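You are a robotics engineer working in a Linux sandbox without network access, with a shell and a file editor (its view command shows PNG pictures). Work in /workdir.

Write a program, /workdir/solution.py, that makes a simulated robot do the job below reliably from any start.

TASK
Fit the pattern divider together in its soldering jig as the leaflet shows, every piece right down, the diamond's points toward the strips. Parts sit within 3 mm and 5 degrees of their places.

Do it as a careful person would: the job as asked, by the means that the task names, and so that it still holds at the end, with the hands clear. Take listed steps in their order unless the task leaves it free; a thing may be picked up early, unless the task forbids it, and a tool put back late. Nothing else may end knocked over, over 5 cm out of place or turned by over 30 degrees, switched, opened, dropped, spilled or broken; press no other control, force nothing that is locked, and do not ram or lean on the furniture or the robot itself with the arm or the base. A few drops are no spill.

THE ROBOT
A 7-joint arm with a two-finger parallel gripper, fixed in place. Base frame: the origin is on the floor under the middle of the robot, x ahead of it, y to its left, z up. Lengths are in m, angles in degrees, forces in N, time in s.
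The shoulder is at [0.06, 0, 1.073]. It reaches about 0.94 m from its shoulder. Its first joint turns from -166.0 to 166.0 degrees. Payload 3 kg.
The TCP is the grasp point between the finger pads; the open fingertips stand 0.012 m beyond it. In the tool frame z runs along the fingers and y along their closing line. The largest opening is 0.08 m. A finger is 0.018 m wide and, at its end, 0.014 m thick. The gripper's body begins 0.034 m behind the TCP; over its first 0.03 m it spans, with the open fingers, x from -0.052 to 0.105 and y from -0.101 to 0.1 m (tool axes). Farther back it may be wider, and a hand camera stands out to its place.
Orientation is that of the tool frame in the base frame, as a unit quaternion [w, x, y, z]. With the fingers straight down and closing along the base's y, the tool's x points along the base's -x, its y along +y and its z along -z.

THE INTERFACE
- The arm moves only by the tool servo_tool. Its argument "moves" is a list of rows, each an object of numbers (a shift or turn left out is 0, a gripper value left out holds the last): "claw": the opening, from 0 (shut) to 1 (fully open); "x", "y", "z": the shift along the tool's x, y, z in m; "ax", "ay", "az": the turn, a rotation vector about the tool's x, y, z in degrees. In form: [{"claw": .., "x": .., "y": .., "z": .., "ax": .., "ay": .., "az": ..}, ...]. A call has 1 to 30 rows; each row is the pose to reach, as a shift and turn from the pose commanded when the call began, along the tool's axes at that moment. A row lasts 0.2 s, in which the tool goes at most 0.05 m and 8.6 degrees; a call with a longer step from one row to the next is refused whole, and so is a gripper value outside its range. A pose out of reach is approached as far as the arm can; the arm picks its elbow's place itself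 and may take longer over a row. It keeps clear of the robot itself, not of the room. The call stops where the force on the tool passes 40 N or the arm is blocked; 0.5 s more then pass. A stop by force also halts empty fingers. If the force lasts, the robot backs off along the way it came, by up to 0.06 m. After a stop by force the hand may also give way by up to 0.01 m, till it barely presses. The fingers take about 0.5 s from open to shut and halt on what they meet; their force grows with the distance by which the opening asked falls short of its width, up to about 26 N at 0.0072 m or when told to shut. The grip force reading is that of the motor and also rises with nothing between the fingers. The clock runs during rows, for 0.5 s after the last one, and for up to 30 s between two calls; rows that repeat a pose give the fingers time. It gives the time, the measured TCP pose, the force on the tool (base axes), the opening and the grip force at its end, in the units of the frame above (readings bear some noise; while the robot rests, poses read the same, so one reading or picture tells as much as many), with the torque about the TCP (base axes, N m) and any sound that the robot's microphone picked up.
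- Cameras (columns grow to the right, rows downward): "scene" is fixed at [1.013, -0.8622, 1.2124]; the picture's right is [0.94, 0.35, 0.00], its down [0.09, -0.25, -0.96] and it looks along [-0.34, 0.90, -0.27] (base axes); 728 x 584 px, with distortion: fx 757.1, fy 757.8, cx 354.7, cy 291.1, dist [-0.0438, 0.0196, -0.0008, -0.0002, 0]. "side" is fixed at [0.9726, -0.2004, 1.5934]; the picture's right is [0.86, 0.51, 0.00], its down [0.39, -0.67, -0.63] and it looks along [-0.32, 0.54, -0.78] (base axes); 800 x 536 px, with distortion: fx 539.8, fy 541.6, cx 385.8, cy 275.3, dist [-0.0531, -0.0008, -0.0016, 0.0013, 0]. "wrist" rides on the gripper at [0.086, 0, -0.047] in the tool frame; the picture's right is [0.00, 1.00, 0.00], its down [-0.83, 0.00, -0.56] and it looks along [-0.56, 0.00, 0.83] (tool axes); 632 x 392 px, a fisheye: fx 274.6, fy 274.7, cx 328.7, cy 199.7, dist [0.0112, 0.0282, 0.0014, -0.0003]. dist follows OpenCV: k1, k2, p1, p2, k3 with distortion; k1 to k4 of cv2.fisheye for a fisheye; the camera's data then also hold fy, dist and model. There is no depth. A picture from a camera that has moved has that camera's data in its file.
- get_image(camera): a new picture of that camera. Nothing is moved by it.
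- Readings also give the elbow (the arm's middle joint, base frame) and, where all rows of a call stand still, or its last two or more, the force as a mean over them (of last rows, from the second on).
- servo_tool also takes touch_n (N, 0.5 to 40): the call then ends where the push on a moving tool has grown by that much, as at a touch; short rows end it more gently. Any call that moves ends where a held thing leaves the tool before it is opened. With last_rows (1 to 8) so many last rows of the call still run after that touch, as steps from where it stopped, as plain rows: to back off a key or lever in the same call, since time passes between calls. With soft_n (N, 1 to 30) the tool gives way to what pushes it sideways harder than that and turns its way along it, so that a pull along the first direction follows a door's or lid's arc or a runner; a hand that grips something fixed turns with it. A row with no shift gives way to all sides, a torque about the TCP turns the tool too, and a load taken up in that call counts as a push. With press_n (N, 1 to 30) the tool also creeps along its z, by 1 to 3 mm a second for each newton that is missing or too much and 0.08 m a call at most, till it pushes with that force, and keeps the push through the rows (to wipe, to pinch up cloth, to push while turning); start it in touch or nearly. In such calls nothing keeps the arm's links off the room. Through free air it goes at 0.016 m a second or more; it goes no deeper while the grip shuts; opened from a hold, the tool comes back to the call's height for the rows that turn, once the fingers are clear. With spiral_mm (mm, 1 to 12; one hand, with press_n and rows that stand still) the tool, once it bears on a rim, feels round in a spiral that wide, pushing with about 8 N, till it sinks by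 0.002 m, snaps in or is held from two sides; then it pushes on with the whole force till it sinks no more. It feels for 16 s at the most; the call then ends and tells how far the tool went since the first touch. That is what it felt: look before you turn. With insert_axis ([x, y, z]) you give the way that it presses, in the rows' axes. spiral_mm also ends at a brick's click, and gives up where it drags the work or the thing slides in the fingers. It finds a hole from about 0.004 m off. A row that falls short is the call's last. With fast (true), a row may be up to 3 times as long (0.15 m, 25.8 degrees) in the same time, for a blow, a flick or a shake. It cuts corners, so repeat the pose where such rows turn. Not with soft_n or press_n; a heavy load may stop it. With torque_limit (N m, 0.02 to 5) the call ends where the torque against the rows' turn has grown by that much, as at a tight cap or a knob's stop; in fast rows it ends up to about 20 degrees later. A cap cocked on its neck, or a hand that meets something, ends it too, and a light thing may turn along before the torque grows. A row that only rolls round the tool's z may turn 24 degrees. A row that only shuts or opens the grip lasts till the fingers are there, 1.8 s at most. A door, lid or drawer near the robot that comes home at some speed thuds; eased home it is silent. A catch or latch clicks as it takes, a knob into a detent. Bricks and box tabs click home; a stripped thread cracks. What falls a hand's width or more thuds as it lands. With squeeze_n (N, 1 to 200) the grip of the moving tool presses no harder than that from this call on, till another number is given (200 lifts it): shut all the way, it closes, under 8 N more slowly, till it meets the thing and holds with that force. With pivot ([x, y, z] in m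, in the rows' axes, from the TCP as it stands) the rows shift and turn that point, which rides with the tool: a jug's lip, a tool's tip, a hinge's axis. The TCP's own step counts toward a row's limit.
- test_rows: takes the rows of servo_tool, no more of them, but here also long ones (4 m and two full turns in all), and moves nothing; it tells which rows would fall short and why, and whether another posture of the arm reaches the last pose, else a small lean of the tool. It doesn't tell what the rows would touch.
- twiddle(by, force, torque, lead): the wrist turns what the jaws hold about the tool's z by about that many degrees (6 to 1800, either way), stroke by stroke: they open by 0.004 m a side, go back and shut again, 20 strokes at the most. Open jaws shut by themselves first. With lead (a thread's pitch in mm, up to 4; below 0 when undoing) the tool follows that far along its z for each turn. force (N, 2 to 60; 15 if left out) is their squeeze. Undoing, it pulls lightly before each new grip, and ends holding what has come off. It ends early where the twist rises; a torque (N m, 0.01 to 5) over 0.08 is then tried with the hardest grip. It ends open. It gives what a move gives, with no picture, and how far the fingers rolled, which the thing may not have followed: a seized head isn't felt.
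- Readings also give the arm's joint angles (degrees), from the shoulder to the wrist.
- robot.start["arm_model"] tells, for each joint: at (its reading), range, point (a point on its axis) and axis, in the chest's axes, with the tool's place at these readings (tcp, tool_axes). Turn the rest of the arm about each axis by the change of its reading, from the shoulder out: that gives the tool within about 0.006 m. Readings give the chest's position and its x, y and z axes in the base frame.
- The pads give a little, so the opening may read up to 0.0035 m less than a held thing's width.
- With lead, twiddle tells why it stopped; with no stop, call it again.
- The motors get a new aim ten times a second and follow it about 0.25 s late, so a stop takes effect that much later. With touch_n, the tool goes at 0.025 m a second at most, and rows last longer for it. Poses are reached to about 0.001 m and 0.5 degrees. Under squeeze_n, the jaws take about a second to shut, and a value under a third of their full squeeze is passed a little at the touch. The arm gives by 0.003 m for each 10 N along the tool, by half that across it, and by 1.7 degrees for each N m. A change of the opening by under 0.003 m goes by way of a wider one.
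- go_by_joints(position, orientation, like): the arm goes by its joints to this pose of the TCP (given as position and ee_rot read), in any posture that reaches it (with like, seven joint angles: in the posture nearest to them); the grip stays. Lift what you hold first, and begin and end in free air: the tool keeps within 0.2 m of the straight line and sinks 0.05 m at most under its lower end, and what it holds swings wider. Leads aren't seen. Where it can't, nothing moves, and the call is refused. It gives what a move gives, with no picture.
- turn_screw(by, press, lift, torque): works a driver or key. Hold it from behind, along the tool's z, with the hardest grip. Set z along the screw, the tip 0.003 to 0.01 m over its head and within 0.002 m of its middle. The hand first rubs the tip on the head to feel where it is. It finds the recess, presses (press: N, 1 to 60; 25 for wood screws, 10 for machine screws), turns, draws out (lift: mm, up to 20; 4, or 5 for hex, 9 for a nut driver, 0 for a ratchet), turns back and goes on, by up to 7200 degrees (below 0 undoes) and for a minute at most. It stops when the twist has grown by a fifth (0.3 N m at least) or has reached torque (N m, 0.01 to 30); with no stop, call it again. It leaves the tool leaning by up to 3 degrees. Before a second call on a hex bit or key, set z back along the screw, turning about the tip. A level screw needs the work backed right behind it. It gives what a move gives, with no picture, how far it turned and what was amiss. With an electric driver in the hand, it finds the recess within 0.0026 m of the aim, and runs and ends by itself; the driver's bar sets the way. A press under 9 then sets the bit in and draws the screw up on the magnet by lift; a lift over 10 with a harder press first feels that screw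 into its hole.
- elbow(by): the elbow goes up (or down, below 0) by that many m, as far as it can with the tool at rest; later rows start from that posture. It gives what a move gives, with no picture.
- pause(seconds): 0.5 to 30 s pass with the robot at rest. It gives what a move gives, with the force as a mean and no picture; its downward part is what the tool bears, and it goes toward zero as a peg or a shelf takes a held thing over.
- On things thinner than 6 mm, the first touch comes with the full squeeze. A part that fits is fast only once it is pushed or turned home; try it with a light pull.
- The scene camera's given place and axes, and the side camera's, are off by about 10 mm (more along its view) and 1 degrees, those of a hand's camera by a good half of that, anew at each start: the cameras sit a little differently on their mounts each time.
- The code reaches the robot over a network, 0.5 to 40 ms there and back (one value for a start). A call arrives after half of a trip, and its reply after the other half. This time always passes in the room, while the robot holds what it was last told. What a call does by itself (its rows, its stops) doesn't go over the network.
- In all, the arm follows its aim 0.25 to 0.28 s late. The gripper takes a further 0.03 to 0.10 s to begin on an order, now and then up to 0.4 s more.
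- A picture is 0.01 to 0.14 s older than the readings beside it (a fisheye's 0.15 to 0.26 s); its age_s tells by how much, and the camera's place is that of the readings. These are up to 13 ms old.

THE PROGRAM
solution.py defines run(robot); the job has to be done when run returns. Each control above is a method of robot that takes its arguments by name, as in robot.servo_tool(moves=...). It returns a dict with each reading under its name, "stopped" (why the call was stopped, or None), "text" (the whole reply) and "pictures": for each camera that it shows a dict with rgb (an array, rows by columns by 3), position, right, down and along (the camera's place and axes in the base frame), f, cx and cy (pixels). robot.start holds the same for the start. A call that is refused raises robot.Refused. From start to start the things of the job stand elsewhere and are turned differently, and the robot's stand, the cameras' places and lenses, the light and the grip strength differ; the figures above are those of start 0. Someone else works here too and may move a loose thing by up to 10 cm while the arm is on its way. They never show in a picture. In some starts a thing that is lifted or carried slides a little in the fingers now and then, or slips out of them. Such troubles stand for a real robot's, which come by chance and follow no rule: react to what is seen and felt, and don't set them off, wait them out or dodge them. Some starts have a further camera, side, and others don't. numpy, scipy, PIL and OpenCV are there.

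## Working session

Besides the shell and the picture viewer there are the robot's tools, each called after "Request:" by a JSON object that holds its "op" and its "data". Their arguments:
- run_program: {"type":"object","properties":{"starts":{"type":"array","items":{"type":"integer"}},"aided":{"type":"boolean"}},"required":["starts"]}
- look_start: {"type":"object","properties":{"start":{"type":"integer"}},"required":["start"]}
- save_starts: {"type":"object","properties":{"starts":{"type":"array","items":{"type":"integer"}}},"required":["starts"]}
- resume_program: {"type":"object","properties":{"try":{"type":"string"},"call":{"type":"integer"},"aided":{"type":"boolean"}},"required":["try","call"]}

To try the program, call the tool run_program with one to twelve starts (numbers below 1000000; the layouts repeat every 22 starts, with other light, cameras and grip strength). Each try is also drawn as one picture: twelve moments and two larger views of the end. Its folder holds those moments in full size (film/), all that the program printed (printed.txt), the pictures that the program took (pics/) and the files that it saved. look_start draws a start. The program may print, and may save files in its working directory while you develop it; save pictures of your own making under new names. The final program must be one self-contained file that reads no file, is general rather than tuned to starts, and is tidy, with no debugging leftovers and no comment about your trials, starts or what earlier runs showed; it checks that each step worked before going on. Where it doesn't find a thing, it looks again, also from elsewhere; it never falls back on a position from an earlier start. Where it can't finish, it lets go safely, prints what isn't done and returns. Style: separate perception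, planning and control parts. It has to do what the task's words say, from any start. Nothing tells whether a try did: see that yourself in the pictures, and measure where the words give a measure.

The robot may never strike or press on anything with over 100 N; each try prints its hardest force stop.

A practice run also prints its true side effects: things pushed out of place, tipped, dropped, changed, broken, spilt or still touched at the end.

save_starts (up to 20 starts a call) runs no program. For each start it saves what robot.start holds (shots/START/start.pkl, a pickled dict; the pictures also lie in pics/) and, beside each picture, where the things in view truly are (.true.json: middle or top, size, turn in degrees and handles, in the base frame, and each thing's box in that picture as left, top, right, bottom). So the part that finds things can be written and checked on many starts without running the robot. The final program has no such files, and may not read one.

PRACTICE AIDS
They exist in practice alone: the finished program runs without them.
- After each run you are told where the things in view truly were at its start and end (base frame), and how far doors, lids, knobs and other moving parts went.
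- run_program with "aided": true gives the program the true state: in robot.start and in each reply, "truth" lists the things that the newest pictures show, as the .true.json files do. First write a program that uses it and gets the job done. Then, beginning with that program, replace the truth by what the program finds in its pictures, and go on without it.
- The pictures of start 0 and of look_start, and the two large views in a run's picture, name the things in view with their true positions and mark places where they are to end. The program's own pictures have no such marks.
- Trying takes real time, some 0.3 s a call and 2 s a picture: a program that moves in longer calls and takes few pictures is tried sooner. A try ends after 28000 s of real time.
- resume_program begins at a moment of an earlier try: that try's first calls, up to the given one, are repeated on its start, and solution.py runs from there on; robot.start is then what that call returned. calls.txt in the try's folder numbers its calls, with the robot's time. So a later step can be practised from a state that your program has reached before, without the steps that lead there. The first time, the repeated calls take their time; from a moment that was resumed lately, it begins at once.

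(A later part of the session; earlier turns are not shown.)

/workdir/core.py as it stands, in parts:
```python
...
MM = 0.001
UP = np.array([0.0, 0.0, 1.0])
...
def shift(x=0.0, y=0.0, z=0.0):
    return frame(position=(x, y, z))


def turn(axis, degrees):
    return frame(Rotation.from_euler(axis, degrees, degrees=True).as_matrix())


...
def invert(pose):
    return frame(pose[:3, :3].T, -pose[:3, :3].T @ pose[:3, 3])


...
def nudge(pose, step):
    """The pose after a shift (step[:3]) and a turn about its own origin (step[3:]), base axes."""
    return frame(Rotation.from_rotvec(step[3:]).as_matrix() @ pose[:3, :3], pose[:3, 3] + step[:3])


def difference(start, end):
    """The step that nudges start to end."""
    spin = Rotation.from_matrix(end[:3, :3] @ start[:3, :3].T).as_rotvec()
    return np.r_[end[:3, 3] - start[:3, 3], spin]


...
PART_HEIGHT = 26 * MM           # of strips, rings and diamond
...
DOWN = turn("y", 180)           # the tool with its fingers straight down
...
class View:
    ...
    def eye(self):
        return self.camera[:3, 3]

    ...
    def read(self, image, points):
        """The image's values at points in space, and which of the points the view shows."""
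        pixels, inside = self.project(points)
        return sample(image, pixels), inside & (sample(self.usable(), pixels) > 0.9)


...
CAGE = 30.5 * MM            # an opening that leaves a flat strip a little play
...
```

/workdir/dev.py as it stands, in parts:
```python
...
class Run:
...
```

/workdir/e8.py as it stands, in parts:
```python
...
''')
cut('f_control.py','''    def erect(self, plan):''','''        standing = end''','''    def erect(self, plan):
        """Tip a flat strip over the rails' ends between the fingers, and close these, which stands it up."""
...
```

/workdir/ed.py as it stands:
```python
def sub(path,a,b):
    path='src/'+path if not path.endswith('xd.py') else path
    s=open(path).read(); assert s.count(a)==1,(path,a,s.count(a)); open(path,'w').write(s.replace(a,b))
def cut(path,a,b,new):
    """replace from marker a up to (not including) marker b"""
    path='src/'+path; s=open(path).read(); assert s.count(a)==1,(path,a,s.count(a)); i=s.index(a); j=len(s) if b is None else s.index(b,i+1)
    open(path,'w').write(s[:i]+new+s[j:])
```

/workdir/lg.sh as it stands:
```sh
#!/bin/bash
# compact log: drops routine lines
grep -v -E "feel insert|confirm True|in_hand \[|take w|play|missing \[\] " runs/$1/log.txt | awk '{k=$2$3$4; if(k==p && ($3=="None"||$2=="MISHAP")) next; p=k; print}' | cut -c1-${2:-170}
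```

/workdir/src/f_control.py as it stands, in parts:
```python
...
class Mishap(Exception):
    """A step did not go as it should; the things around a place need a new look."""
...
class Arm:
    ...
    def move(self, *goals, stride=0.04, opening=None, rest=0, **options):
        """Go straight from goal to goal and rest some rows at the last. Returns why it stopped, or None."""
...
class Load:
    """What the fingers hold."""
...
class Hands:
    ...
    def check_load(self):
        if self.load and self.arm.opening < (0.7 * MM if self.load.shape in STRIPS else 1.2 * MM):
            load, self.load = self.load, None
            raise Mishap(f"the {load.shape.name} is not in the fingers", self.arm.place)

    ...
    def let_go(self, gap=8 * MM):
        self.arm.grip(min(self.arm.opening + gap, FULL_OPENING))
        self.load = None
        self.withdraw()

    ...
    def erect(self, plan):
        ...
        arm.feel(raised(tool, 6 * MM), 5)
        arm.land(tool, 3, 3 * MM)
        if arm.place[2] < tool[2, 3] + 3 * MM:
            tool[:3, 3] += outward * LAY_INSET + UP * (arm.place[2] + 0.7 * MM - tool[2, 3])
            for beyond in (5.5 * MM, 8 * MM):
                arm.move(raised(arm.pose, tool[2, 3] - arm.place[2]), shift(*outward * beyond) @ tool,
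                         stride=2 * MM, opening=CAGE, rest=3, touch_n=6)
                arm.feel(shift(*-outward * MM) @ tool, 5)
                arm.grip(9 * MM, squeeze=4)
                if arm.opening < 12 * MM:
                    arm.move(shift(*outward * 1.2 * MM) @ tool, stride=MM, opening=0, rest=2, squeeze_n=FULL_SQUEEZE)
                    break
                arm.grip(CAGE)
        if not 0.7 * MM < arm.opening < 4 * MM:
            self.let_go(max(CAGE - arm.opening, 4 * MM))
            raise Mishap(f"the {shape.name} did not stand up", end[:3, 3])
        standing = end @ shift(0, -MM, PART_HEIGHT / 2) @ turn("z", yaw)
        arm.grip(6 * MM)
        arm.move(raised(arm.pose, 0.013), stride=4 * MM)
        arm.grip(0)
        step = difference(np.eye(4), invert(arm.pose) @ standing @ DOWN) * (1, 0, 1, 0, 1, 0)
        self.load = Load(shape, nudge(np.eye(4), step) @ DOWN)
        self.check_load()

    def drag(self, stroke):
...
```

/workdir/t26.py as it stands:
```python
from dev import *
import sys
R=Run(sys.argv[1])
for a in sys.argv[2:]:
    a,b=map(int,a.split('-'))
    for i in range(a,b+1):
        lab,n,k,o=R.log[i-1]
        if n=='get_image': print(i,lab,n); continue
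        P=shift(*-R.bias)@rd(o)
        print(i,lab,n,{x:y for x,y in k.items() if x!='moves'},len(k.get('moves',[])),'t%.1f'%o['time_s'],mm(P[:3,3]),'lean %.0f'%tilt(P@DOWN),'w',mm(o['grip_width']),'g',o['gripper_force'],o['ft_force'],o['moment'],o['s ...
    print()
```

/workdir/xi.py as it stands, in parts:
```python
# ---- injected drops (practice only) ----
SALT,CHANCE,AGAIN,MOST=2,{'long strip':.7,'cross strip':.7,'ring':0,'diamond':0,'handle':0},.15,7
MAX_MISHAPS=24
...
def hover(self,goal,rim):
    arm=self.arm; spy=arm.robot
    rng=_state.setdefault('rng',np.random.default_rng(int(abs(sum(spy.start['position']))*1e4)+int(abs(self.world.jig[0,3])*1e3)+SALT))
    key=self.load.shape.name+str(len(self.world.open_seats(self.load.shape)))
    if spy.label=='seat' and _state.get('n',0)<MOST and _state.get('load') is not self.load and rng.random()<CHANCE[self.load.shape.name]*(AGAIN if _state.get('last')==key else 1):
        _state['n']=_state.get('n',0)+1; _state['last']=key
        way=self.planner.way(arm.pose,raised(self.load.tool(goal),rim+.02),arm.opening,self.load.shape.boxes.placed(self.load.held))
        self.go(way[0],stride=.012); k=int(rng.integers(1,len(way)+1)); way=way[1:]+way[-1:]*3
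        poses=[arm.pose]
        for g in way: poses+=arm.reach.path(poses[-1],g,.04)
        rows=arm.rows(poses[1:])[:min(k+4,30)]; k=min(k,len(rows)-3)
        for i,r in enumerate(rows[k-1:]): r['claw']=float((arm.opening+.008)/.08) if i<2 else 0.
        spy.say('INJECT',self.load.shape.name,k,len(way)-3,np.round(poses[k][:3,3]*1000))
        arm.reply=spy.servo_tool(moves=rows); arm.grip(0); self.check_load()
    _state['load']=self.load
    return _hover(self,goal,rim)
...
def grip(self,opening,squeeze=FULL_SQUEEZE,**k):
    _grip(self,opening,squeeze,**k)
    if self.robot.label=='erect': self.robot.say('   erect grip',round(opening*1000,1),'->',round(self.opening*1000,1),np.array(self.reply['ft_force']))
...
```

Request:
{"op": "run_program", "data": {"starts": [7]}}

```text
start 7: the program ran to its end; ended at 971 s after 620 calls; force stops 1, the hardest at 40 N; side effects: none; picture: runs/017_start7/film.png
truly, at the start (base frame, m): soldering jig middle [0.573, 0.389, 0.765], turned -45.0 degrees; long brass strip middle [0.477, 0.647, 0.762], turned -45.0 degrees; tinned cross strip middle [0.718, 0.315, 0.762], turned 45.0 degrees; copper ring middle [0.199, 0.613, 0.753], turned -106.0 degrees; long brass strip middle [0.448, 0.617, 0.762], turned -45.0 degrees; tinned cross strip middle [0.747, 0.285, 0.762], turned 45.0 degrees; copper ring middle [0.235, 0.5, 0.762], turned -35.0 degrees; long brass strip middle [0.418, 0.588, 0.762], turned -45.0 degrees; tinned cross strip middle [0.777, 0.255, 0.762], turned 45.0 degrees; copper ring middle [0.29, 0.4, 0.757], turned -110.0 degrees; long brass strip middle [0.388, 0.558, 0.762], turned -45.0 degrees; tinned cross strip middle [0.807, 0.226, 0.762], turned 45.0 degrees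; copper ring middle [0.544, 0.153, 0.758], turned 131.0 degrees; copper diamond middle [0.596, 0.105, 0.759], turned -9.0 degrees; bridge handle middle [0.738, 0.057, 0.776], turned -25.0 degrees
truly, at the end (base frame, m): soldering jig middle [0.572, 0.389, 0.765], turned -46.0 degrees; long brass strip middle [0.518, 0.336, 0.782], turned -45.0 degrees; tinned cross strip middle [0.52, 0.442, 0.782], turned 44.0 degrees; copper ring middle [0.571, 0.318, 0.782], turned -152.0 degrees; long brass strip middle [0.554, 0.371, 0.782], turned -45.0 degrees; tinned cross strip middle [0.555, 0.407, 0.782], turned 44.0 degrees; copper ring middle [0.643, 0.388, 0.782], turned -80.0 degrees; long brass strip middle [0.59, 0.406, 0.782], turned -45.0 degrees; tinned cross strip middle [0.625, 0.336, 0.782], turned 44.0 degrees; copper ring middle [0.501, 0.389, 0.782], turned -83.0 degrees; long brass strip middle [0.626, 0.441, 0.782], turned -45.0 degrees; tinned cross strip middle [0.59, 0.371, 0.782], turned -136.0 degrees; copper ring middle [0.572, 0.46, 0.782], turned 160.0 degrees; copper diamond middle [0.572, 0.389, 0.782], turned 0.0 degrees; bridge handle middle [0.573, 0.388, 0.817], turned -46.0 degrees; divider board middle [0.566, 0.382, 0.75], turned -45.0 degrees
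Mishap: the long strip is not in the fingers.
Mishap: the long strip is not in the fingers.
Mishap: the cross strip is not in the fingers.
Mishap: the cross strip is not in the fingers.
Mishap: the cross strip is not in the fingers.
Mishap: the cross strip is not in the fingers.
Mishap: the cross strip is not in the fingers.
The divider is fitted together.
```

```bash
cd /workdir; ./lg.sh 017_start7 150; grep -n "40\b\|force" runs/017_start7/calls.txt | head; python3 - <<'E'
from dev import *
R=Run('017_start7')
for i,(lab,n,k,o) in enumerate(R.log):
    if o.get('stopped') and 'touch' not in o['stopped']: print(i+1,lab,o['stopped'][:150])
E
```

```text
36 update [710.2 155.3 745.2] missing ['long strip', 'ring'] 14.3s
36 survey q 0.74 jig [571.7 388.9 749. ] 135.0 bias [ 1.  -0.1  0. ] mount [  5.7   2.8 -16.5   0.4   0.4   0.2] clutter 22 805.0 38s
36 next_plan seat long strip [387.  558.1 762. ] tilt 0 cost 0.8 hold [0. 0. 6.] lean 0 roll 0 j7 -75 0.4s
44 INJECT long strip 6 9 [546. 481. 820.]
46 MISHAP in seat the long strip is not in the fingers [623.6 440.5 820.7]
59 adopt long strip [527.5 499.8 781.2] tilt 91 1.12 1.09 0.77
59 next_plan erect long strip [527.5 499.8 781.2] tilt 91 cost 22.2 hold [10.  7.  0.] lean 90 roll 0 j7 -76 0.1s
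71 feel set_down 3 T [0.7 0.6 8.5] [ 0.2 -1.   0.2] [-1. -3. -1.]
73 feel erect 5 - [-0.1 -0.3 -0.5] [0.7 0.2 0. ] [ 3. -1. -2.]
75 feel erect 3 T [0.6 0.1 3.3] [0.6 0.1 0.1] [1. 1. 1.]
77 feel erect 5 - [ 0.2 -0.5  0.6] [-0.5 -0.7 -0.9] [-2.  2.  1.]
78    erect grip 9.0 -> 8.5 [ 0.3 -0.2  0.7]
80    erect grip 6.0 -> 5.8 [-0.3 -0.1  0.2]
82    erect grip 0 -> 1.7 [ 0.4 -0.9 -1.1]
98 next_plan seat long strip [416.7 587.5 762. ] tilt 1 cost 0.9 hold [0. 0. 6.] lean 0 roll 0 j7 -76 0.3s
114 next_plan seat long strip [446.4 617.2 762. ] tilt 0 cost 0.8 hold [0. 0. 6.] lean 0 roll 0 j7 -77 0.2s
132 next_plan seat long strip [476.2 646.9 761.9] tilt 1 cost 0.9 hold [0. 0. 6.] lean 0 roll 0 j7 -78 0.1s
141 INJECT long strip 3 11 [484. 590. 834.]
143 MISHAP in seat the long strip is not in the fingers [497.5 477.3 834.4]
156 adopt long strip [475.3 610.1 773. ] tilt 0 1.17 1.13 0.79
156 next_plan seat long strip [475.3 610.1 773. ] tilt 0 cost 0.8 hold [0. 0. 6.] lean 0 roll 0 j7 -80 0.1s
187 next_plan seat cross strip [716.6 314.8 762. ] tilt 1 cost 1.4 hold [ 0.  0. 13.] lean 0 roll 0 j7 -20 0.4s
204 next_plan seat cross strip [746.3 285.  762. ] tilt 0 cost 0.3 hold [0. 0. 6.] lean 0 roll 0 j7 -23 0.2s
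212 INJECT cross strip 6 8 [626. 361. 835.]
214 MISHAP in seat the cross strip is not in the fingers [713.1 305.  812.6]
227 adopt cross strip [746.9 285.2 761.9] tilt 0 1.06 0.93 0.98
227 next_plan seat cross strip [746.9 285.2 761.9] tilt 0 cost 0.2 hold [0. 0. 6.] lean 0 roll 0 j7 -23 0.3s
244 next_plan seat cross strip [776.1 254.9 762. ] tilt 0 cost 0.2 hold [0. 0. 6.] lean 0 roll 0 j7 -25 0.2s
253 INJECT cross strip 5 8 [660. 328. 835.]
255 MISHAP in seat the cross strip is not in the fingers [590.6 371.1 835.2]
267 update [590.6 371.1 835.2] missing ['cross strip'] 3.7s
280 adopt cross strip [669.8 327.2 760.6] tilt 25 1.09 1.00 0.99
280 next_plan seat cross strip [805.7 225.4 761.9] tilt 0 cost 0.2 hold [0. 0. 6.] lean 0 roll 0 j7 -28 4.7s
288 INJECT cross strip 3 9 [733. 274. 799.]
290 MISHAP in seat the cross strip is not in the fingers [634.8 339.4 834.3]
302 adopt cross strip [756.8 259.8 761.6] tilt 88 1.06 1.06 1.00
302 next_plan erect cross strip [756.8 259.8 761.6] tilt 88 cost 21.3 hold [ 0. -7.  0.] lean 90 roll 0 j7 -20 5.2s
311 MISHAP in set_down the cross strip is not in the fingers [377.7 552.  793. ]
323 adopt cross strip [351.  526.  750.3] tilt 90 0.95 0.97 1.00
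323 next_plan erect cross strip [351.  526.  750.3] tilt 90 cost 21.9 hold [  0. -11.   0.] lean 90 roll 0 j7 -67 4.9s
329 feel take 3 T [0.2 0.1 2.3] [-0.8 -0.6  0.8] [ 4. -1. -3.]
336 feel set_down 3 T [0.  0.9 8.6] [-0.9  0.5  0.6] [3. 1. 1.]
338 feel erect 5 - [-0.3 -0.6  0.1] [-0.3  0.  -0.7] [-3. -1. -1.]
340 feel erect 3 T [-0.  -0.5  3.3] [ 0.4  0.  -0.5] [-4.  4. -3.]
342 feel erect 5 - [ 0.8 -0.7  0.5] [ 0.3 -0.1 -0.4] [-2.  0.  0.]
343    erect grip 9.0 -> 8.0 [-0.6 -0.7  0. ]
345    erect grip 6.0 -> 13.8 [ 0.  -0.2 -0.5]
347    erect grip 0 -> 1.5 [-0.2  0.6 -0.7]
358 next_plan stroke cross strip [669.8 327.1 759.8] tilt 26 by [-102.2 -101.5    0. ] lean 10 8.6s
362 feel drag 3 T [ 0.5 -0.3  9.5] [0.3 0.5 0.1] [ 3.  2. -4.]
379 adopt cross strip [678.4 319.3 749.6] tilt 89 1.17 1.08 1.00
379 next_plan stroke cross strip [678.4 319.3 749.6] tilt 89 by [73.4 73.7  0. ] lean 0 1.5s
383 feel drag 3 T [ 0.4  0.8 12.6] [-0.1  1.   0. ] [-1. -2.  2.]
400 adopt cross strip [748.3 388.  749.9] tilt 91 1.08 1.05 1.00
400 next_plan erect cross strip [748.3 388.  749.9] tilt 91 cost 24.2 hold [  0.  -12.6   0. ] lean 90 roll 0 j7 -17 0.2s
407 feel take 3 T [0.5 0.  2.6] [ 0.5  0.4 -0.1] [-1.  1. -2.]
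413 feel set_down 3 T [-0.8  0.6  8. ] [-0.6  0.  -1.6] [ 1. -2.  2.]
415 feel erect 5 - [-0.2 -0.5 -0.6] [0.5 0.4 0.2] [ 2. -3. -1.]
417 feel erect 3 T [0.8 0.3 3.4] [-1.7  0.8  1.2] [ 0.  5. -3.]
419 feel erect 5 - [-1.2  0.2  0.3] [-0.8 -0.5  0.6] [ 0.  1. -1.]
420    erect grip 9.0 -> 9.5 [ 0.2 -0.3  0. ]
422    erect grip 6.0 -> 5.3 [-0.7  0.5 -0.5]
424    erect grip 0 -> 1.3 [-0.1 -0.4  0.6]
425 INJECT cross strip 13 13 [625. 336. 841.]
427 MISHAP in seat the cross strip is not in the fingers [624.8 336.  842.1]
439 move_jig [570.8 389.  749. ] 134.46165329964714
439 adopt cross strip [613.  345.4 794.9] tilt 0 1.21 1.10 0.99
439 next_plan seat cross strip [613.  345.4 794.9] tilt 0 cost 1.3 hold [ 0.  0. 13.] lean 0 roll 0 j7 -8 0.1s
467 next_plan seat ring [234.3 499.6 761.9] tilt 0 cost 0.1 hold [ 0.  0. 15.] lean 0 roll 0 j7 -34 0.1s
485 next_plan seat ring [542.3 153.  758.2] tilt 13 cost 0.2 hold [ 0.  0. 15.] lean 0 roll 0 j7 -29 0.1s
510 next_plan seat ring [197.2 613.4 752.6] tilt 2 cost 0.3 hold [ 0.  0. 15.] lean 0 roll 0 j7 -27 0.0s
528 next_plan seat ring [288.5 399.4 757.5] tilt 12 cost 0.5 hold [ 0.  0. 15.] lean 0 roll 0 j7 14 0.0s
558 next_plan seat diamond [594.6 105.1 758.5] tilt 15 cost 2.0 hold [ 0.  0. 15.] lean 0 roll 0 j7 -73 0.0s
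588 next_plan seat handle [737.1  56.9 775.5] tilt 4 cost 0.4 hold [ 0.  0. 24.] lean 0 roll 0 j7 -61 0.1s
40:40 89.7 s servo_tool
140:140 230.1 s servo_tool
145:145 240.6 s servo_tool
240:240 370.0 s servo_tool
284:284 440.4 s servo_tool
340:340 537.5 s servo_tool
341:341 540.1 s servo_tool
393:393 640.7 s pause
394:394 640.8 s get_image
440:440 717.8 s servo_tool
71 set_down stopped in row 5: the force on the tool changed by as much as was asked; the commanded pose now lies on the row's line, as far along as the tool got
75 erect stopped in row 6: the force on the tool changed by as much as was asked; the commanded pose now lies on the row's line, as far along as the tool got
90 insert stopped in row 5: the force on the tool changed by as much as was asked; the commanded pose now lies on the row's line, as far along as the tool got
91 insert stopped in row 9: the force on the tool changed by as much as was asked; the commanded pose now lies on the row's line, as far along as the tool got
96 insert stopped in row 9: the force on the tool changed by as much as was asked; the commanded pose now lies on the row's line, as far along as the tool got
112 insert stopped in row 9: the force on the tool changed by as much as was asked; the commanded pose now lies on the row's line, as far along as the tool got
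130 insert stopped in row 9: the force on the tool changed by as much as was asked; the commanded pose now lies on the row's line, as far along as the tool got
171 insert stopped in row 9: the force on the tool changed by as much as was asked; the commanded pose now lies on the row's line, as far along as the tool got
202 insert stopped in row 16: the force on the tool changed by as much as was asked; the commanded pose now lies on the row's line, as far along as the tool got
213 seat stopped in row 4: the held thing left the tool; the commanded pose is now the measured one
242 insert stopped in row 16: the force on the tool changed by as much as was asked; the commanded pose now lies on the row's line, as far along as the tool got
329 take stopped in row 7: the force on the tool changed by as much as was asked; the commanded pose now lies on the row's line, as far along as the tool got
336 set_down stopped in row 5: the force on the tool changed by as much as was asked; the commanded pose now lies on the row's line, as far along as the tool got
340 erect stopped in row 7: the force on the tool changed by as much as was asked; the commanded pose now lies on the row's line, as far along as the tool got
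345 erect stopped in row 1: the force on the tool passed its limit at 40 N (the readings are from after the stop); the commanded pose is now the measured one
355 insert stopped in row 14: the force on the tool changed by as much as was asked; the commanded pose now lies on the row's line, as far along as the tool got
362 drag stopped in row 10: the force on the tool changed by as much as was asked; the commanded pose now lies on the row's line, as far along as the tool got
383 drag stopped in row 5: the force on the tool changed by as much as was asked; the commanded pose now lies on the row's line, as far along as the tool got
407 take stopped in row 8: the force on the tool changed by as much as was asked; the commanded pose now lies on the row's line, as far along as the tool got
413 set_down stopped in row 6: the force on the tool changed by as much as was asked; the commanded pose now lies on the row's line, as far along as the tool got
417 erect stopped in row 5: the force on the tool changed by as much as was asked; the commanded pose now lies on the row's line, as far along as the tool got
453 insert stopped in row 16: the force on the tool changed by as much as was asked; the commanded pose now lies on the row's line, as far along as the tool got
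500 insert stopped in row 6: the force on the tool changed by as much as was asked; the commanded pose now lies on the row's line, as far along as the tool got
```

```bash
cd /workdir && python3 t26.py 017_start7 303-311 337-348 414-425 72-83| cut -c1-230; grep -n -i "hardest\|force" runs/017_start7/printed.txt
```

```text
303 approach servo_tool {} 7 t475.6 [758.5 257.2 820.1] lean 3 w 41.5 g 0.0 [0.2, -0.3, 0.4] [0.04, -0.01, 0.04] None 
304 approach pause {'seconds': 0.6} 0 t476.7 [758.5 257.5 820.5] lean 3 w 41.5 g 0.0 [-0.5, -0.2, 0.0] [0.0, -0.01, 0.0] None 
305 approach get_image
306 take servo_tool {} 3 t478.0 [758.2 260.2 791.2] lean 2 w 41.5 g 0.2 [0.7, -0.4, 0.1] [-0.01, -0.01, -0.04] None 
307 take servo_tool {'touch_n': 5} 5 t479.5 [758.1 259.2 772.8] lean 2 w 41.5 g 0.1 [0.1, -0.3, 0.5] [0.01, 0.05, 0.0] None 
308 take servo_tool {'touch_n': 3} 7 t481.5 [756.6 260.1 766.6] lean 2 w 41.5 g 0.0 [0.1, -0.8, 0.2] [0.03, 0.03, -0.03] None 
309 take servo_tool {'squeeze_n': 200} 3 t482.8 [756.6 260.  766.7] lean 2 w 25.1 g 28.6 [0.3, 0.4, 0.6] [0.08, -0.1, 0.03] None 
310 set_down servo_tool {} 3 t484.1 [757.3 258.8 790.8] lean 2 w 25.1 g 28.9 [0.1, -0.8, -1.5] [0.0, 0.0, 0.01] None 
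311 set_down servo_tool {} 18 t488.2 [377.7 552.  793. ] lean 0 w 0.0 g 21.6 [-0.1, 0.0, 0.5] [-0.02, -0.04, -0.03] None 

337 set_down servo_tool {'squeeze_n': 200} 3 t533.6 [380.  552.  772.3] lean 0 w 30.7 g 0.1 [-0.4, -1.0, 0.0] [0.02, 0.03, -0.02] None 
338 erect servo_tool {'touch_n': 5} 3 t534.9 [379.6 550.4 767.1] lean 0 w 30.7 g 0.1 [-0.3, 0.0, -0.7] [-0.03, -0.01, -0.01] None 
339 erect servo_tool {'touch_n': 3} 1 t535.7 [379.7 550.7 766.1] lean 0 w 30.7 g 0.1 [-0.3, 0.1, -0.6] [0.0, 0.0, -0.01] None 
340 erect servo_tool {'touch_n': 3} 9 t537.5 [379.9 550.5 761.3] lean 0 w 30.7 g 0.0 [0.4, 0.0, -0.5] [-0.04, 0.04, -0.03] stopped in row 7: the force on the tool changed by as much as was asked; the commanded pose now lies on the
341 erect servo_tool {'touch_n': 6} 10 t540.1 [372.3 544.4 762.2] lean 0 w 30.8 g 0.3 [-0.5, -0.8, 0.7] [0.04, -0.01, 0.0] None 
342 erect servo_tool {'touch_n': 5} 4 t541.4 [377.9 547.5 762.5] lean 0 w 30.8 g 0.7 [0.3, -0.1, -0.4] [-0.02, 0.0, 0.0] None 
343 erect servo_tool {'squeeze_n': 4} 3 t543.8 [377.4 547.1 762.4] lean 0 w 8.0 g 0.0 [-0.6, -0.7, 0.0] [0.0, -0.06, -0.05] None 
344 erect servo_tool {'squeeze_n': 200} 4 t545.3 [376.5 547.4 762.5] lean 0 w 1.9 g 28.8 [0.7, -1.3, 1.4] [0.13, 0.1, -0.01] None 
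345 erect servo_tool {'squeeze_n': 200} 3 t546.1 [376.2 547.  761.6] lean 0 w 13.8 g 0.0 [0.0, -0.2, -0.5] [0.02, -0.03, -0.02] stopped in row 1: the force on the tool passed its limit at 40 N (the readings are from after the stop
346 erect servo_tool {} 4 t547.4 [376.4 547.4 774.5] lean 0 w 13.8 g 0.2 [0.0, -0.3, -0.2] [-0.03, -0.03, -0.01] None 
347 erect servo_tool {'squeeze_n': 200} 3 t548.6 [376.3 547.2 774.5] lean 0 w 1.5 g 28.9 [-0.2, 0.6, -0.7] [-0.04, -0.02, -0.01] None 
348 seat servo_tool {} 3 t549.8 [375.8 546.1 805.5] lean 0 w 1.5 g 29.3 [-0.3, 0.7, -0.4] [-0.03, -0.02, -0.05] None 

414 set_down servo_tool {'squeeze_n': 200} 3 t673.7 [379.7 551.1 773.7] lean 12 w 30.1 g 0.0 [0.6, 0.1, -0.2] [0.0, -0.03, -0.02] None 
415 erect servo_tool {'touch_n': 5} 4 t675.0 [379.7 550.5 766.4] lean 0 w 30.1 g 0.1 [0.5, 0.4, 0.2] [0.02, -0.03, -0.01] None 
416 erect servo_tool {'touch_n': 3} 1 t675.8 [380.5 550.4 764.5] lean 0 w 30.1 g 0.0 [-0.6, -0.1, 0.0] [0.02, -0.01, -0.01] None 
417 erect servo_tool {'touch_n': 3} 7 t677.4 [380.7 551.3 761.4] lean 0 w 30.1 g 0.0 [-1.7, 0.8, 1.2] [0.0, 0.05, -0.03] stopped in row 5: the force on the tool changed by as much as was asked; the commanded pose now lies on the r
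418 erect servo_tool {'touch_n': 6} 10 t680.0 [373.2 544.  762.1] lean 0 w 30.2 g 0.1 [-0.7, 0.6, 0.6] [0.0, -0.01, 0.01] None 
419 erect servo_tool {'touch_n': 5} 3 t681.1 [375.9 548.4 762.4] lean 0 w 30.2 g 0.2 [-0.8, -0.5, 0.6] [0.0, 0.01, -0.01] None 
420 erect servo_tool {'squeeze_n': 4} 3 t684.2 [376.1 548.4 762.9] lean 0 w 9.5 g 0.1 [0.2, -0.3, 0.0] [0.0, 0.0, 0.0] None 
421 erect servo_tool {'squeeze_n': 200} 5 t685.7 [376.1 547.  762.1] lean 0 w 1.8 g 28.9 [1.1, 0.1, 2.4] [0.16, 0.17, -0.05] None 
422 erect servo_tool {'squeeze_n': 200} 3 t687.1 [375.3 546.8 761.4] lean 0 w 5.3 g 0.0 [-0.7, 0.5, -0.5] [-0.03, 0.01, 0.0] None 
423 erect servo_tool {} 4 t688.4 [375.5 546.7 774.4] lean 0 w 5.3 g 0.0 [0.3, -0.7, -0.8] [0.05, 0.06, -0.02] None 
424 erect servo_tool {'squeeze_n': 200} 3 t689.6 [375.5 546.6 774.7] lean 0 w 1.3 g 29.0 [-0.1, -0.4, 0.6] [0.01, 0.03, -0.02] None 
425 seat servo_tool {} 3 t690.8 [375.9 547.3 804.8] lean 0 w 1.3 g 28.9 [0.1, 0.4, -1.2] [-0.05, 0.0, -0.02] None 

72 set_down servo_tool {'squeeze_n': 200} 3 t137.4 [373.7 557.4 766.3] lean 0 w 30.2 g 0.0 [-0.3, 1.0, 0.0] [0.02, 0.0, 0.01] None 
73 erect servo_tool {'touch_n': 5} 5 t138.9 [379.5 550.  766.5] lean 0 w 30.2 g 0.0 [0.7, 0.2, 0.0] [0.03, -0.01, -0.02] None 
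74 erect servo_tool {'touch_n': 3} 1 t139.7 [379.7 550.1 765.3] lean 0 w 30.2 g 0.0 [0.5, -0.4, 0.0] [-0.02, -0.03, -0.01] None 
75 erect servo_tool {'touch_n': 3} 8 t141.5 [380.2 550.4 761.3] lean 0 w 30.3 g 0.0 [0.6, 0.1, 0.1] [0.01, 0.01, 0.01] stopped in row 6: the force on the tool changed by as much as was asked; the commanded pose now lies on the row
76 erect servo_tool {'touch_n': 6} 10 t144.0 [371.3 543.8 762. ] lean 0 w 30.2 g 0.1 [0.3, 0.1, 0.5] [-0.02, 0.01, -0.01] None 
77 erect servo_tool {'touch_n': 5} 4 t145.4 [377.  547.  762.6] lean 0 w 30.3 g 0.6 [-0.5, -0.7, -0.9] [-0.02, 0.02, 0.01] None 
78 erect servo_tool {'squeeze_n': 4} 3 t147.7 [376.8 546.7 762.4] lean 0 w 8.5 g 0.2 [0.3, -0.2, 0.7] [-0.03, -0.06, -0.01] None 
79 erect servo_tool {'squeeze_n': 200} 4 t149.1 [375.1 546.3 762.4] lean 0 w 1.8 g 29.4 [0.5, 0.6, 0.3] [-0.09, -0.08, -0.03] None 
80 erect servo_tool {'squeeze_n': 200} 3 t150.4 [375.  546.3 762.1] lean 0 w 5.8 g 0.0 [-0.3, -0.1, 0.2] [-0.01, -0.01, 0.01] None 
81 erect servo_tool {} 4 t151.8 [375.1 545.9 775.3] lean 0 w 5.8 g 0.1 [-0.6, 1.1, 0.4] [-0.01, 0.0, 0.02] None 
82 erect servo_tool {'squeeze_n': 200} 3 t153.1 [375.1 546.  775.2] lean 0 w 1.7 g 28.9 [0.4, -0.9, -1.1] [-0.02, -0.01, -0.01] None 
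83 seat servo_tool {} 3 t154.3 [376.3 546.5 805.4] lean 0 w 1.7 g 28.1 [-0.1, 0.4, 0.4] [-0.02, 0.01, -0.03] None 
```

```bash
cd /workdir && cat > e10.py <<'E'
from ed import *
cut('f_control.py','''                arm.grip(9 * MM, squeeze=4)''','''        step = difference(np.eye(4), invert(arm.pose) @ standing''','''                arm.grip(9 * MM, squeeze=4)
                if arm.opening < 12 * MM:
                    arm.move(shift(*outward * MM + UP * 0.013) @ tool, stride=4 * MM, rest=1)
                    arm.grip(0)
                    break
                arm.grip(CAGE)
        if not 0.7 * MM < arm.opening < 4 * MM:
            self.let_go(max(CAGE - arm.opening, 4 * MM))
            raise Mishap(f"the {shape.name} did not stand up", end[:3, 3])
        standing = end @ shift(0, -MM, PART_HEIGHT / 2) @ turn("z", yaw)
''')
sub('f_control.py','''        self.load = Load(shape, nudge(np.eye(4), step) @ DOWN)
        self.check_load()
''','''        self.load = Load(shape, nudge(np.eye(4), step) @ DOWN)
''')
E
python3 e10.py && python3 - <<'E'
s=open('/workdir/xi.py').read()
s=s.replace("2,{'long strip':.7,'cross strip':.7,'ring':0,'diamond':0,'handle':0},.15,7","3,{'long strip':0,'cross strip':.15,'ring':.75,'diamond':1,'handle':1},.4,8")
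s=s.replace("k=int(rng.integers(1,len(way)+1))","k=int(rng.integers(len(way)//3+1,len(way)+1))")
open('/workdir/xi.py','w').write(s)
E
./build.sh xd.py xi.py; sed -n '/def erect(self, plan)/,/def drag/p' src/f_control.py
```

```text
    def erect(self, plan):
        """Tip a flat strip over the rails' ends between the fingers, and close these, which stands it up."""
        arm, shape = self.arm, self.load.shape
        end = min(self.planner.rail_ends(), key=lambda pose: np.linalg.norm((pose - plan.goal)[:3, 3]))
        self.set_down(plan.goal, CAGE - arm.opening)
        yaw = 0 if arm.pose[:3, 0] @ end[:3, 0] < 0 else 180
        tool, outward = end @ shift(0, LAY_INSET, FINGERTIP) @ stance(yaw), -end[:3, 1]
        arm.feel(raised(tool, 6 * MM), 5)
        arm.land(tool, 3, 3 * MM)
        if arm.place[2] < tool[2, 3] + 3 * MM:
            tool[:3, 3] += outward * LAY_INSET + UP * (arm.place[2] + 0.7 * MM - tool[2, 3])
            for beyond in (5.5 * MM, 8 * MM):
                arm.move(raised(arm.pose, tool[2, 3] - arm.place[2]), shift(*outward * beyond) @ tool,
                         stride=2 * MM, opening=CAGE, rest=3, touch_n=6)
                arm.feel(shift(*-outward * MM) @ tool, 5)
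                arm.grip(9 * MM, squeeze=4)
                if arm.opening < 12 * MM:
                    arm.move(shift(*outward * MM + UP * 0.013) @ tool, stride=4 * MM, rest=1)
                    arm.grip(0)
                    break
                arm.grip(CAGE)
        if not 0.7 * MM < arm.opening < 4 * MM:
            self.let_go(max(CAGE - arm.opening, 4 * MM))
            raise Mishap(f"the {shape.name} did not stand up", end[:3, 3])
        standing = end @ shift(0, -MM, PART_HEIGHT / 2) @ turn("z", yaw)
        step = difference(np.eye(4), invert(arm.pose) @ standing @ DOWN) * (1, 0, 1, 0, 1, 0)
        self.load = Load(shape, nudge(np.eye(4), step) @ DOWN)

    def drag(self, stroke):
```

Request:
{"op": "run_program", "data": {"starts": [12,13]}}

```text
start 12: the program ran to its end; ended at 1230 s after 791 calls; force stops 0; side effects: none; picture: runs/018_start12/film.png
truly, at the start (base frame, m): soldering jig middle [0.587, 0.392, 0.765], turned 127.0 degrees; long brass strip middle [0.513, 0.682, 0.762], turned -45.0 degrees; tinned cross strip middle [0.753, 0.35, 0.762], turned 45.0 degrees; copper ring middle [0.269, 0.59, 0.762], turned 35.0 degrees; long brass strip middle [0.483, 0.653, 0.762], turned -45.0 degrees; tinned cross strip middle [0.783, 0.32, 0.762], turned 45.0 degrees; copper ring middle [0.433, 0.518, 0.762], turned -63.0 degrees; long brass strip middle [0.453, 0.623, 0.762], turned -45.0 degrees; tinned cross strip middle [0.812, 0.291, 0.762], turned 45.0 degrees; copper ring middle [0.391, 0.421, 0.762], turned 38.0 degrees; long brass strip middle [0.424, 0.593, 0.762], turned -45.0 degrees; tinned cross strip middle [0.842, 0.261, 0.762], turned 45.0 degrees; copper ring middle [0.624, 0.171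, 0.762], turned 69.0 degrees; copper diamond middle [0.742, 0.123, 0.762], turned 8.0 degrees; bridge handle middle [0.854, 0.192, 0.78], turned -45.0 degrees
truly, at the end (base frame, m): soldering jig middle [0.577, 0.401, 0.765], turned 122.0 degrees; long brass strip middle [0.514, 0.36, 0.782], turned -58.0 degrees; tinned cross strip middle [0.537, 0.463, 0.782], turned 32.0 degrees; copper ring middle [0.56, 0.331, 0.782], turned -11.0 degrees; long brass strip middle [0.556, 0.387, 0.782], turned -58.0 degrees; tinned cross strip middle [0.564, 0.421, 0.782], turned 32.0 degrees; copper ring middle [0.508, 0.414, 0.782], turned 167.0 degrees; long brass strip middle [0.598, 0.413, 0.782], turned -58.0 degrees; tinned cross strip middle [0.59, 0.379, 0.782], turned 32.0 degrees; copper ring middle [0.646, 0.387, 0.782], turned 19.0 degrees; long brass strip middle [0.64, 0.44, 0.782], turned -58.0 degrees; tinned cross strip middle [0.617, 0.337, 0.782], turned 32.0 degrees; copper ring middle [0.592, 0.469, 0.782], turned 82.0 degrees; copper diamond middle [0.606, 0.364, 0.782], turned 28.0 degrees; bridge handle middle [0.854, 0.192, 0.78], turned -45.0 degrees; divider board middle [0.602, 0.417, 0.75], turned -45.0 degrees
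Mishap: the cross strip is not in the fingers.
Mishap: no cross strip was found that the hand can take.
Mishap: the cross strip is not in the fingers.
Mishap: the ring is not in the fingers.
Mishap: the ring is not in the fingers.
Mishap: the ring is not in the fingers.
Mishap: the diamond is not in the fingers.
Mishap: the diamond is not in the fingers.
Mishap: no diamond was found that the hand can take.
Mishap: no diamond was found that the hand can take.
Mishap: no diamond was found that the hand can take.
Mishap: no diamond was found that the hand can take.
Mishap: no diamond was found that the hand can take.
Mishap: no diamond was found that the hand can take.
Mishap: no diamond was found that the hand can take.
Mishap: no diamond was found that the hand can take.
Mishap: no diamond was found that the hand can take.
Mishap: no diamond was found that the hand can take.
Mishap: no diamond was found that the hand can take.
Mishap: no diamond was found that the hand can take.
Mishap: no diamond was found that the hand can take.
Mishap: no diamond was found that the hand can take.
Mishap: no diamond was found that the hand can take.
Mishap: no diamond was found that the hand can take.
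Mishap: no diamond was found that the hand can take.
Stopped: too many steps went wrong.
Not fitted: 1 of 1 diamond pieces.
Not fitted: 1 of 1 handle pieces.

start 13: the program ran to its end; ended at 1554 s after 986 calls; force stops 1, the hardest at 46 N; side effects: none; picture: runs/018_start13/film.png
truly, at the start (base frame, m): soldering jig middle [0.608, 0.424, 0.765], turned -45.0 degrees; long brass strip middle [0.513, 0.682, 0.762], turned -45.0 degrees; tinned cross strip middle [0.753, 0.35, 0.762], turned 45.0 degrees; copper ring middle [0.235, 0.596, 0.758], turned 127.0 degrees; long brass strip middle [0.483, 0.653, 0.762], turned -45.0 degrees; tinned cross strip middle [0.783, 0.32, 0.762], turned 45.0 degrees; copper ring middle [0.313, 0.558, 0.762], turned -11.0 degrees; long brass strip middle [0.453, 0.623, 0.762], turned -45.0 degrees; tinned cross strip middle [0.812, 0.291, 0.762], turned 45.0 degrees; copper ring middle [0.391, 0.433, 0.762], turned 86.0 degrees; long brass strip middle [0.424, 0.593, 0.762], turned -45.0 degrees; tinned cross strip middle [0.842, 0.261, 0.762], turned 45.0 degrees; copper ring middle [0.644, 0.179, 0.762], turned 127.0 degrees; copper diamond middle [0.753, 0.173, 0.762], turned -148.0 degrees; bridge handle middle [0.906, 0.254, 0.776], turned -40.0 degrees
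truly, at the end (base frame, m): soldering jig middle [0.608, 0.425, 0.765], turned -45.0 degrees; long brass strip middle [0.481, 0.289, 0.741], turned -43.0 degrees; tinned cross strip middle [0.484, 0.406, 0.782], turned 45.0 degrees; copper ring middle [0.612, 0.361, 0.791], turned 139.0 degrees; long brass strip middle [0.626, 0.442, 0.782], turned -45.0 degrees; tinned cross strip middle [0.519, 0.371, 0.782], turned 45.0 degrees; copper ring middle [0.765, 0.338, 0.762], turned -36.0 degrees; long brass strip middle [0.555, 0.371, 0.782], turned -45.0 degrees; tinned cross strip middle [0.555, 0.334, 0.782], turned 47.0 degrees; copper ring middle [0.678, 0.424, 0.782], turned 62.0 degrees; long brass strip middle [0.662, 0.478, 0.782], turned -45.0 degrees; tinned cross strip middle [0.589, 0.3, 0.782], turned 44.0 degrees; copper ring middle [0.407, 0.505, 0.762], turned 74.0 degrees; copper diamond middle [0.753, 0.174, 0.762], turned -148.0 degrees; bridge handle middle [0.906, 0.254, 0.776], turned -40.0 degrees; divider board middle [0.601, 0.418, 0.75], turned -45.0 degrees
Mishap: the cross strip is not in the fingers.
Mishap: the cross strip is not in the fingers.
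Mishap: the cross strip is not in the fingers.
Mishap: the ring is not in the fingers.
Mishap: the ring is not in the fingers.
Mishap: the ring is not in the fingers.
Mishap: the arm was stopped: stopped in row 12: the force on the tool passed its limit at 46 N (the readings are from after the stop); the commanded pose is now the measured one.
Mishap: the ring is not in the fingers.
Mishap: no long strip was found that the hand can take.
Mishap: no long strip was found that the hand can take.
Mishap: the long strip is not felt where it was seen.
Mishap: no long strip was found that the hand can take.
Mishap: no long strip was found that the hand can take.
Mishap: no long strip was found that the hand can take.
Mishap: no long strip was found that the hand can take.
Mishap: no long strip was found that the hand can take.
Mishap: no long strip was found that the hand can take.
Mishap: no long strip was found that the hand can take.
Mishap: no long strip was found that the hand can take.
Mishap: no long strip was found that the hand can take.
Mishap: no long strip was found that the hand can take.
Mishap: no long strip was found that the hand can take.
Mishap: no long strip was found that the hand can take.
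Mishap: no long strip was found that the hand can take.
Mishap: no long strip was found that the hand can take.
Stopped: too many steps went wrong.
Not fitted: 1 of 4 long strip pieces.
Not fitted: 4 of 4 cross strip pieces.
Not fitted: 3 of 4 ring pieces.
Not fitted: 1 of 1 diamond pieces.
Not fitted: 1 of 1 handle pieces.
```

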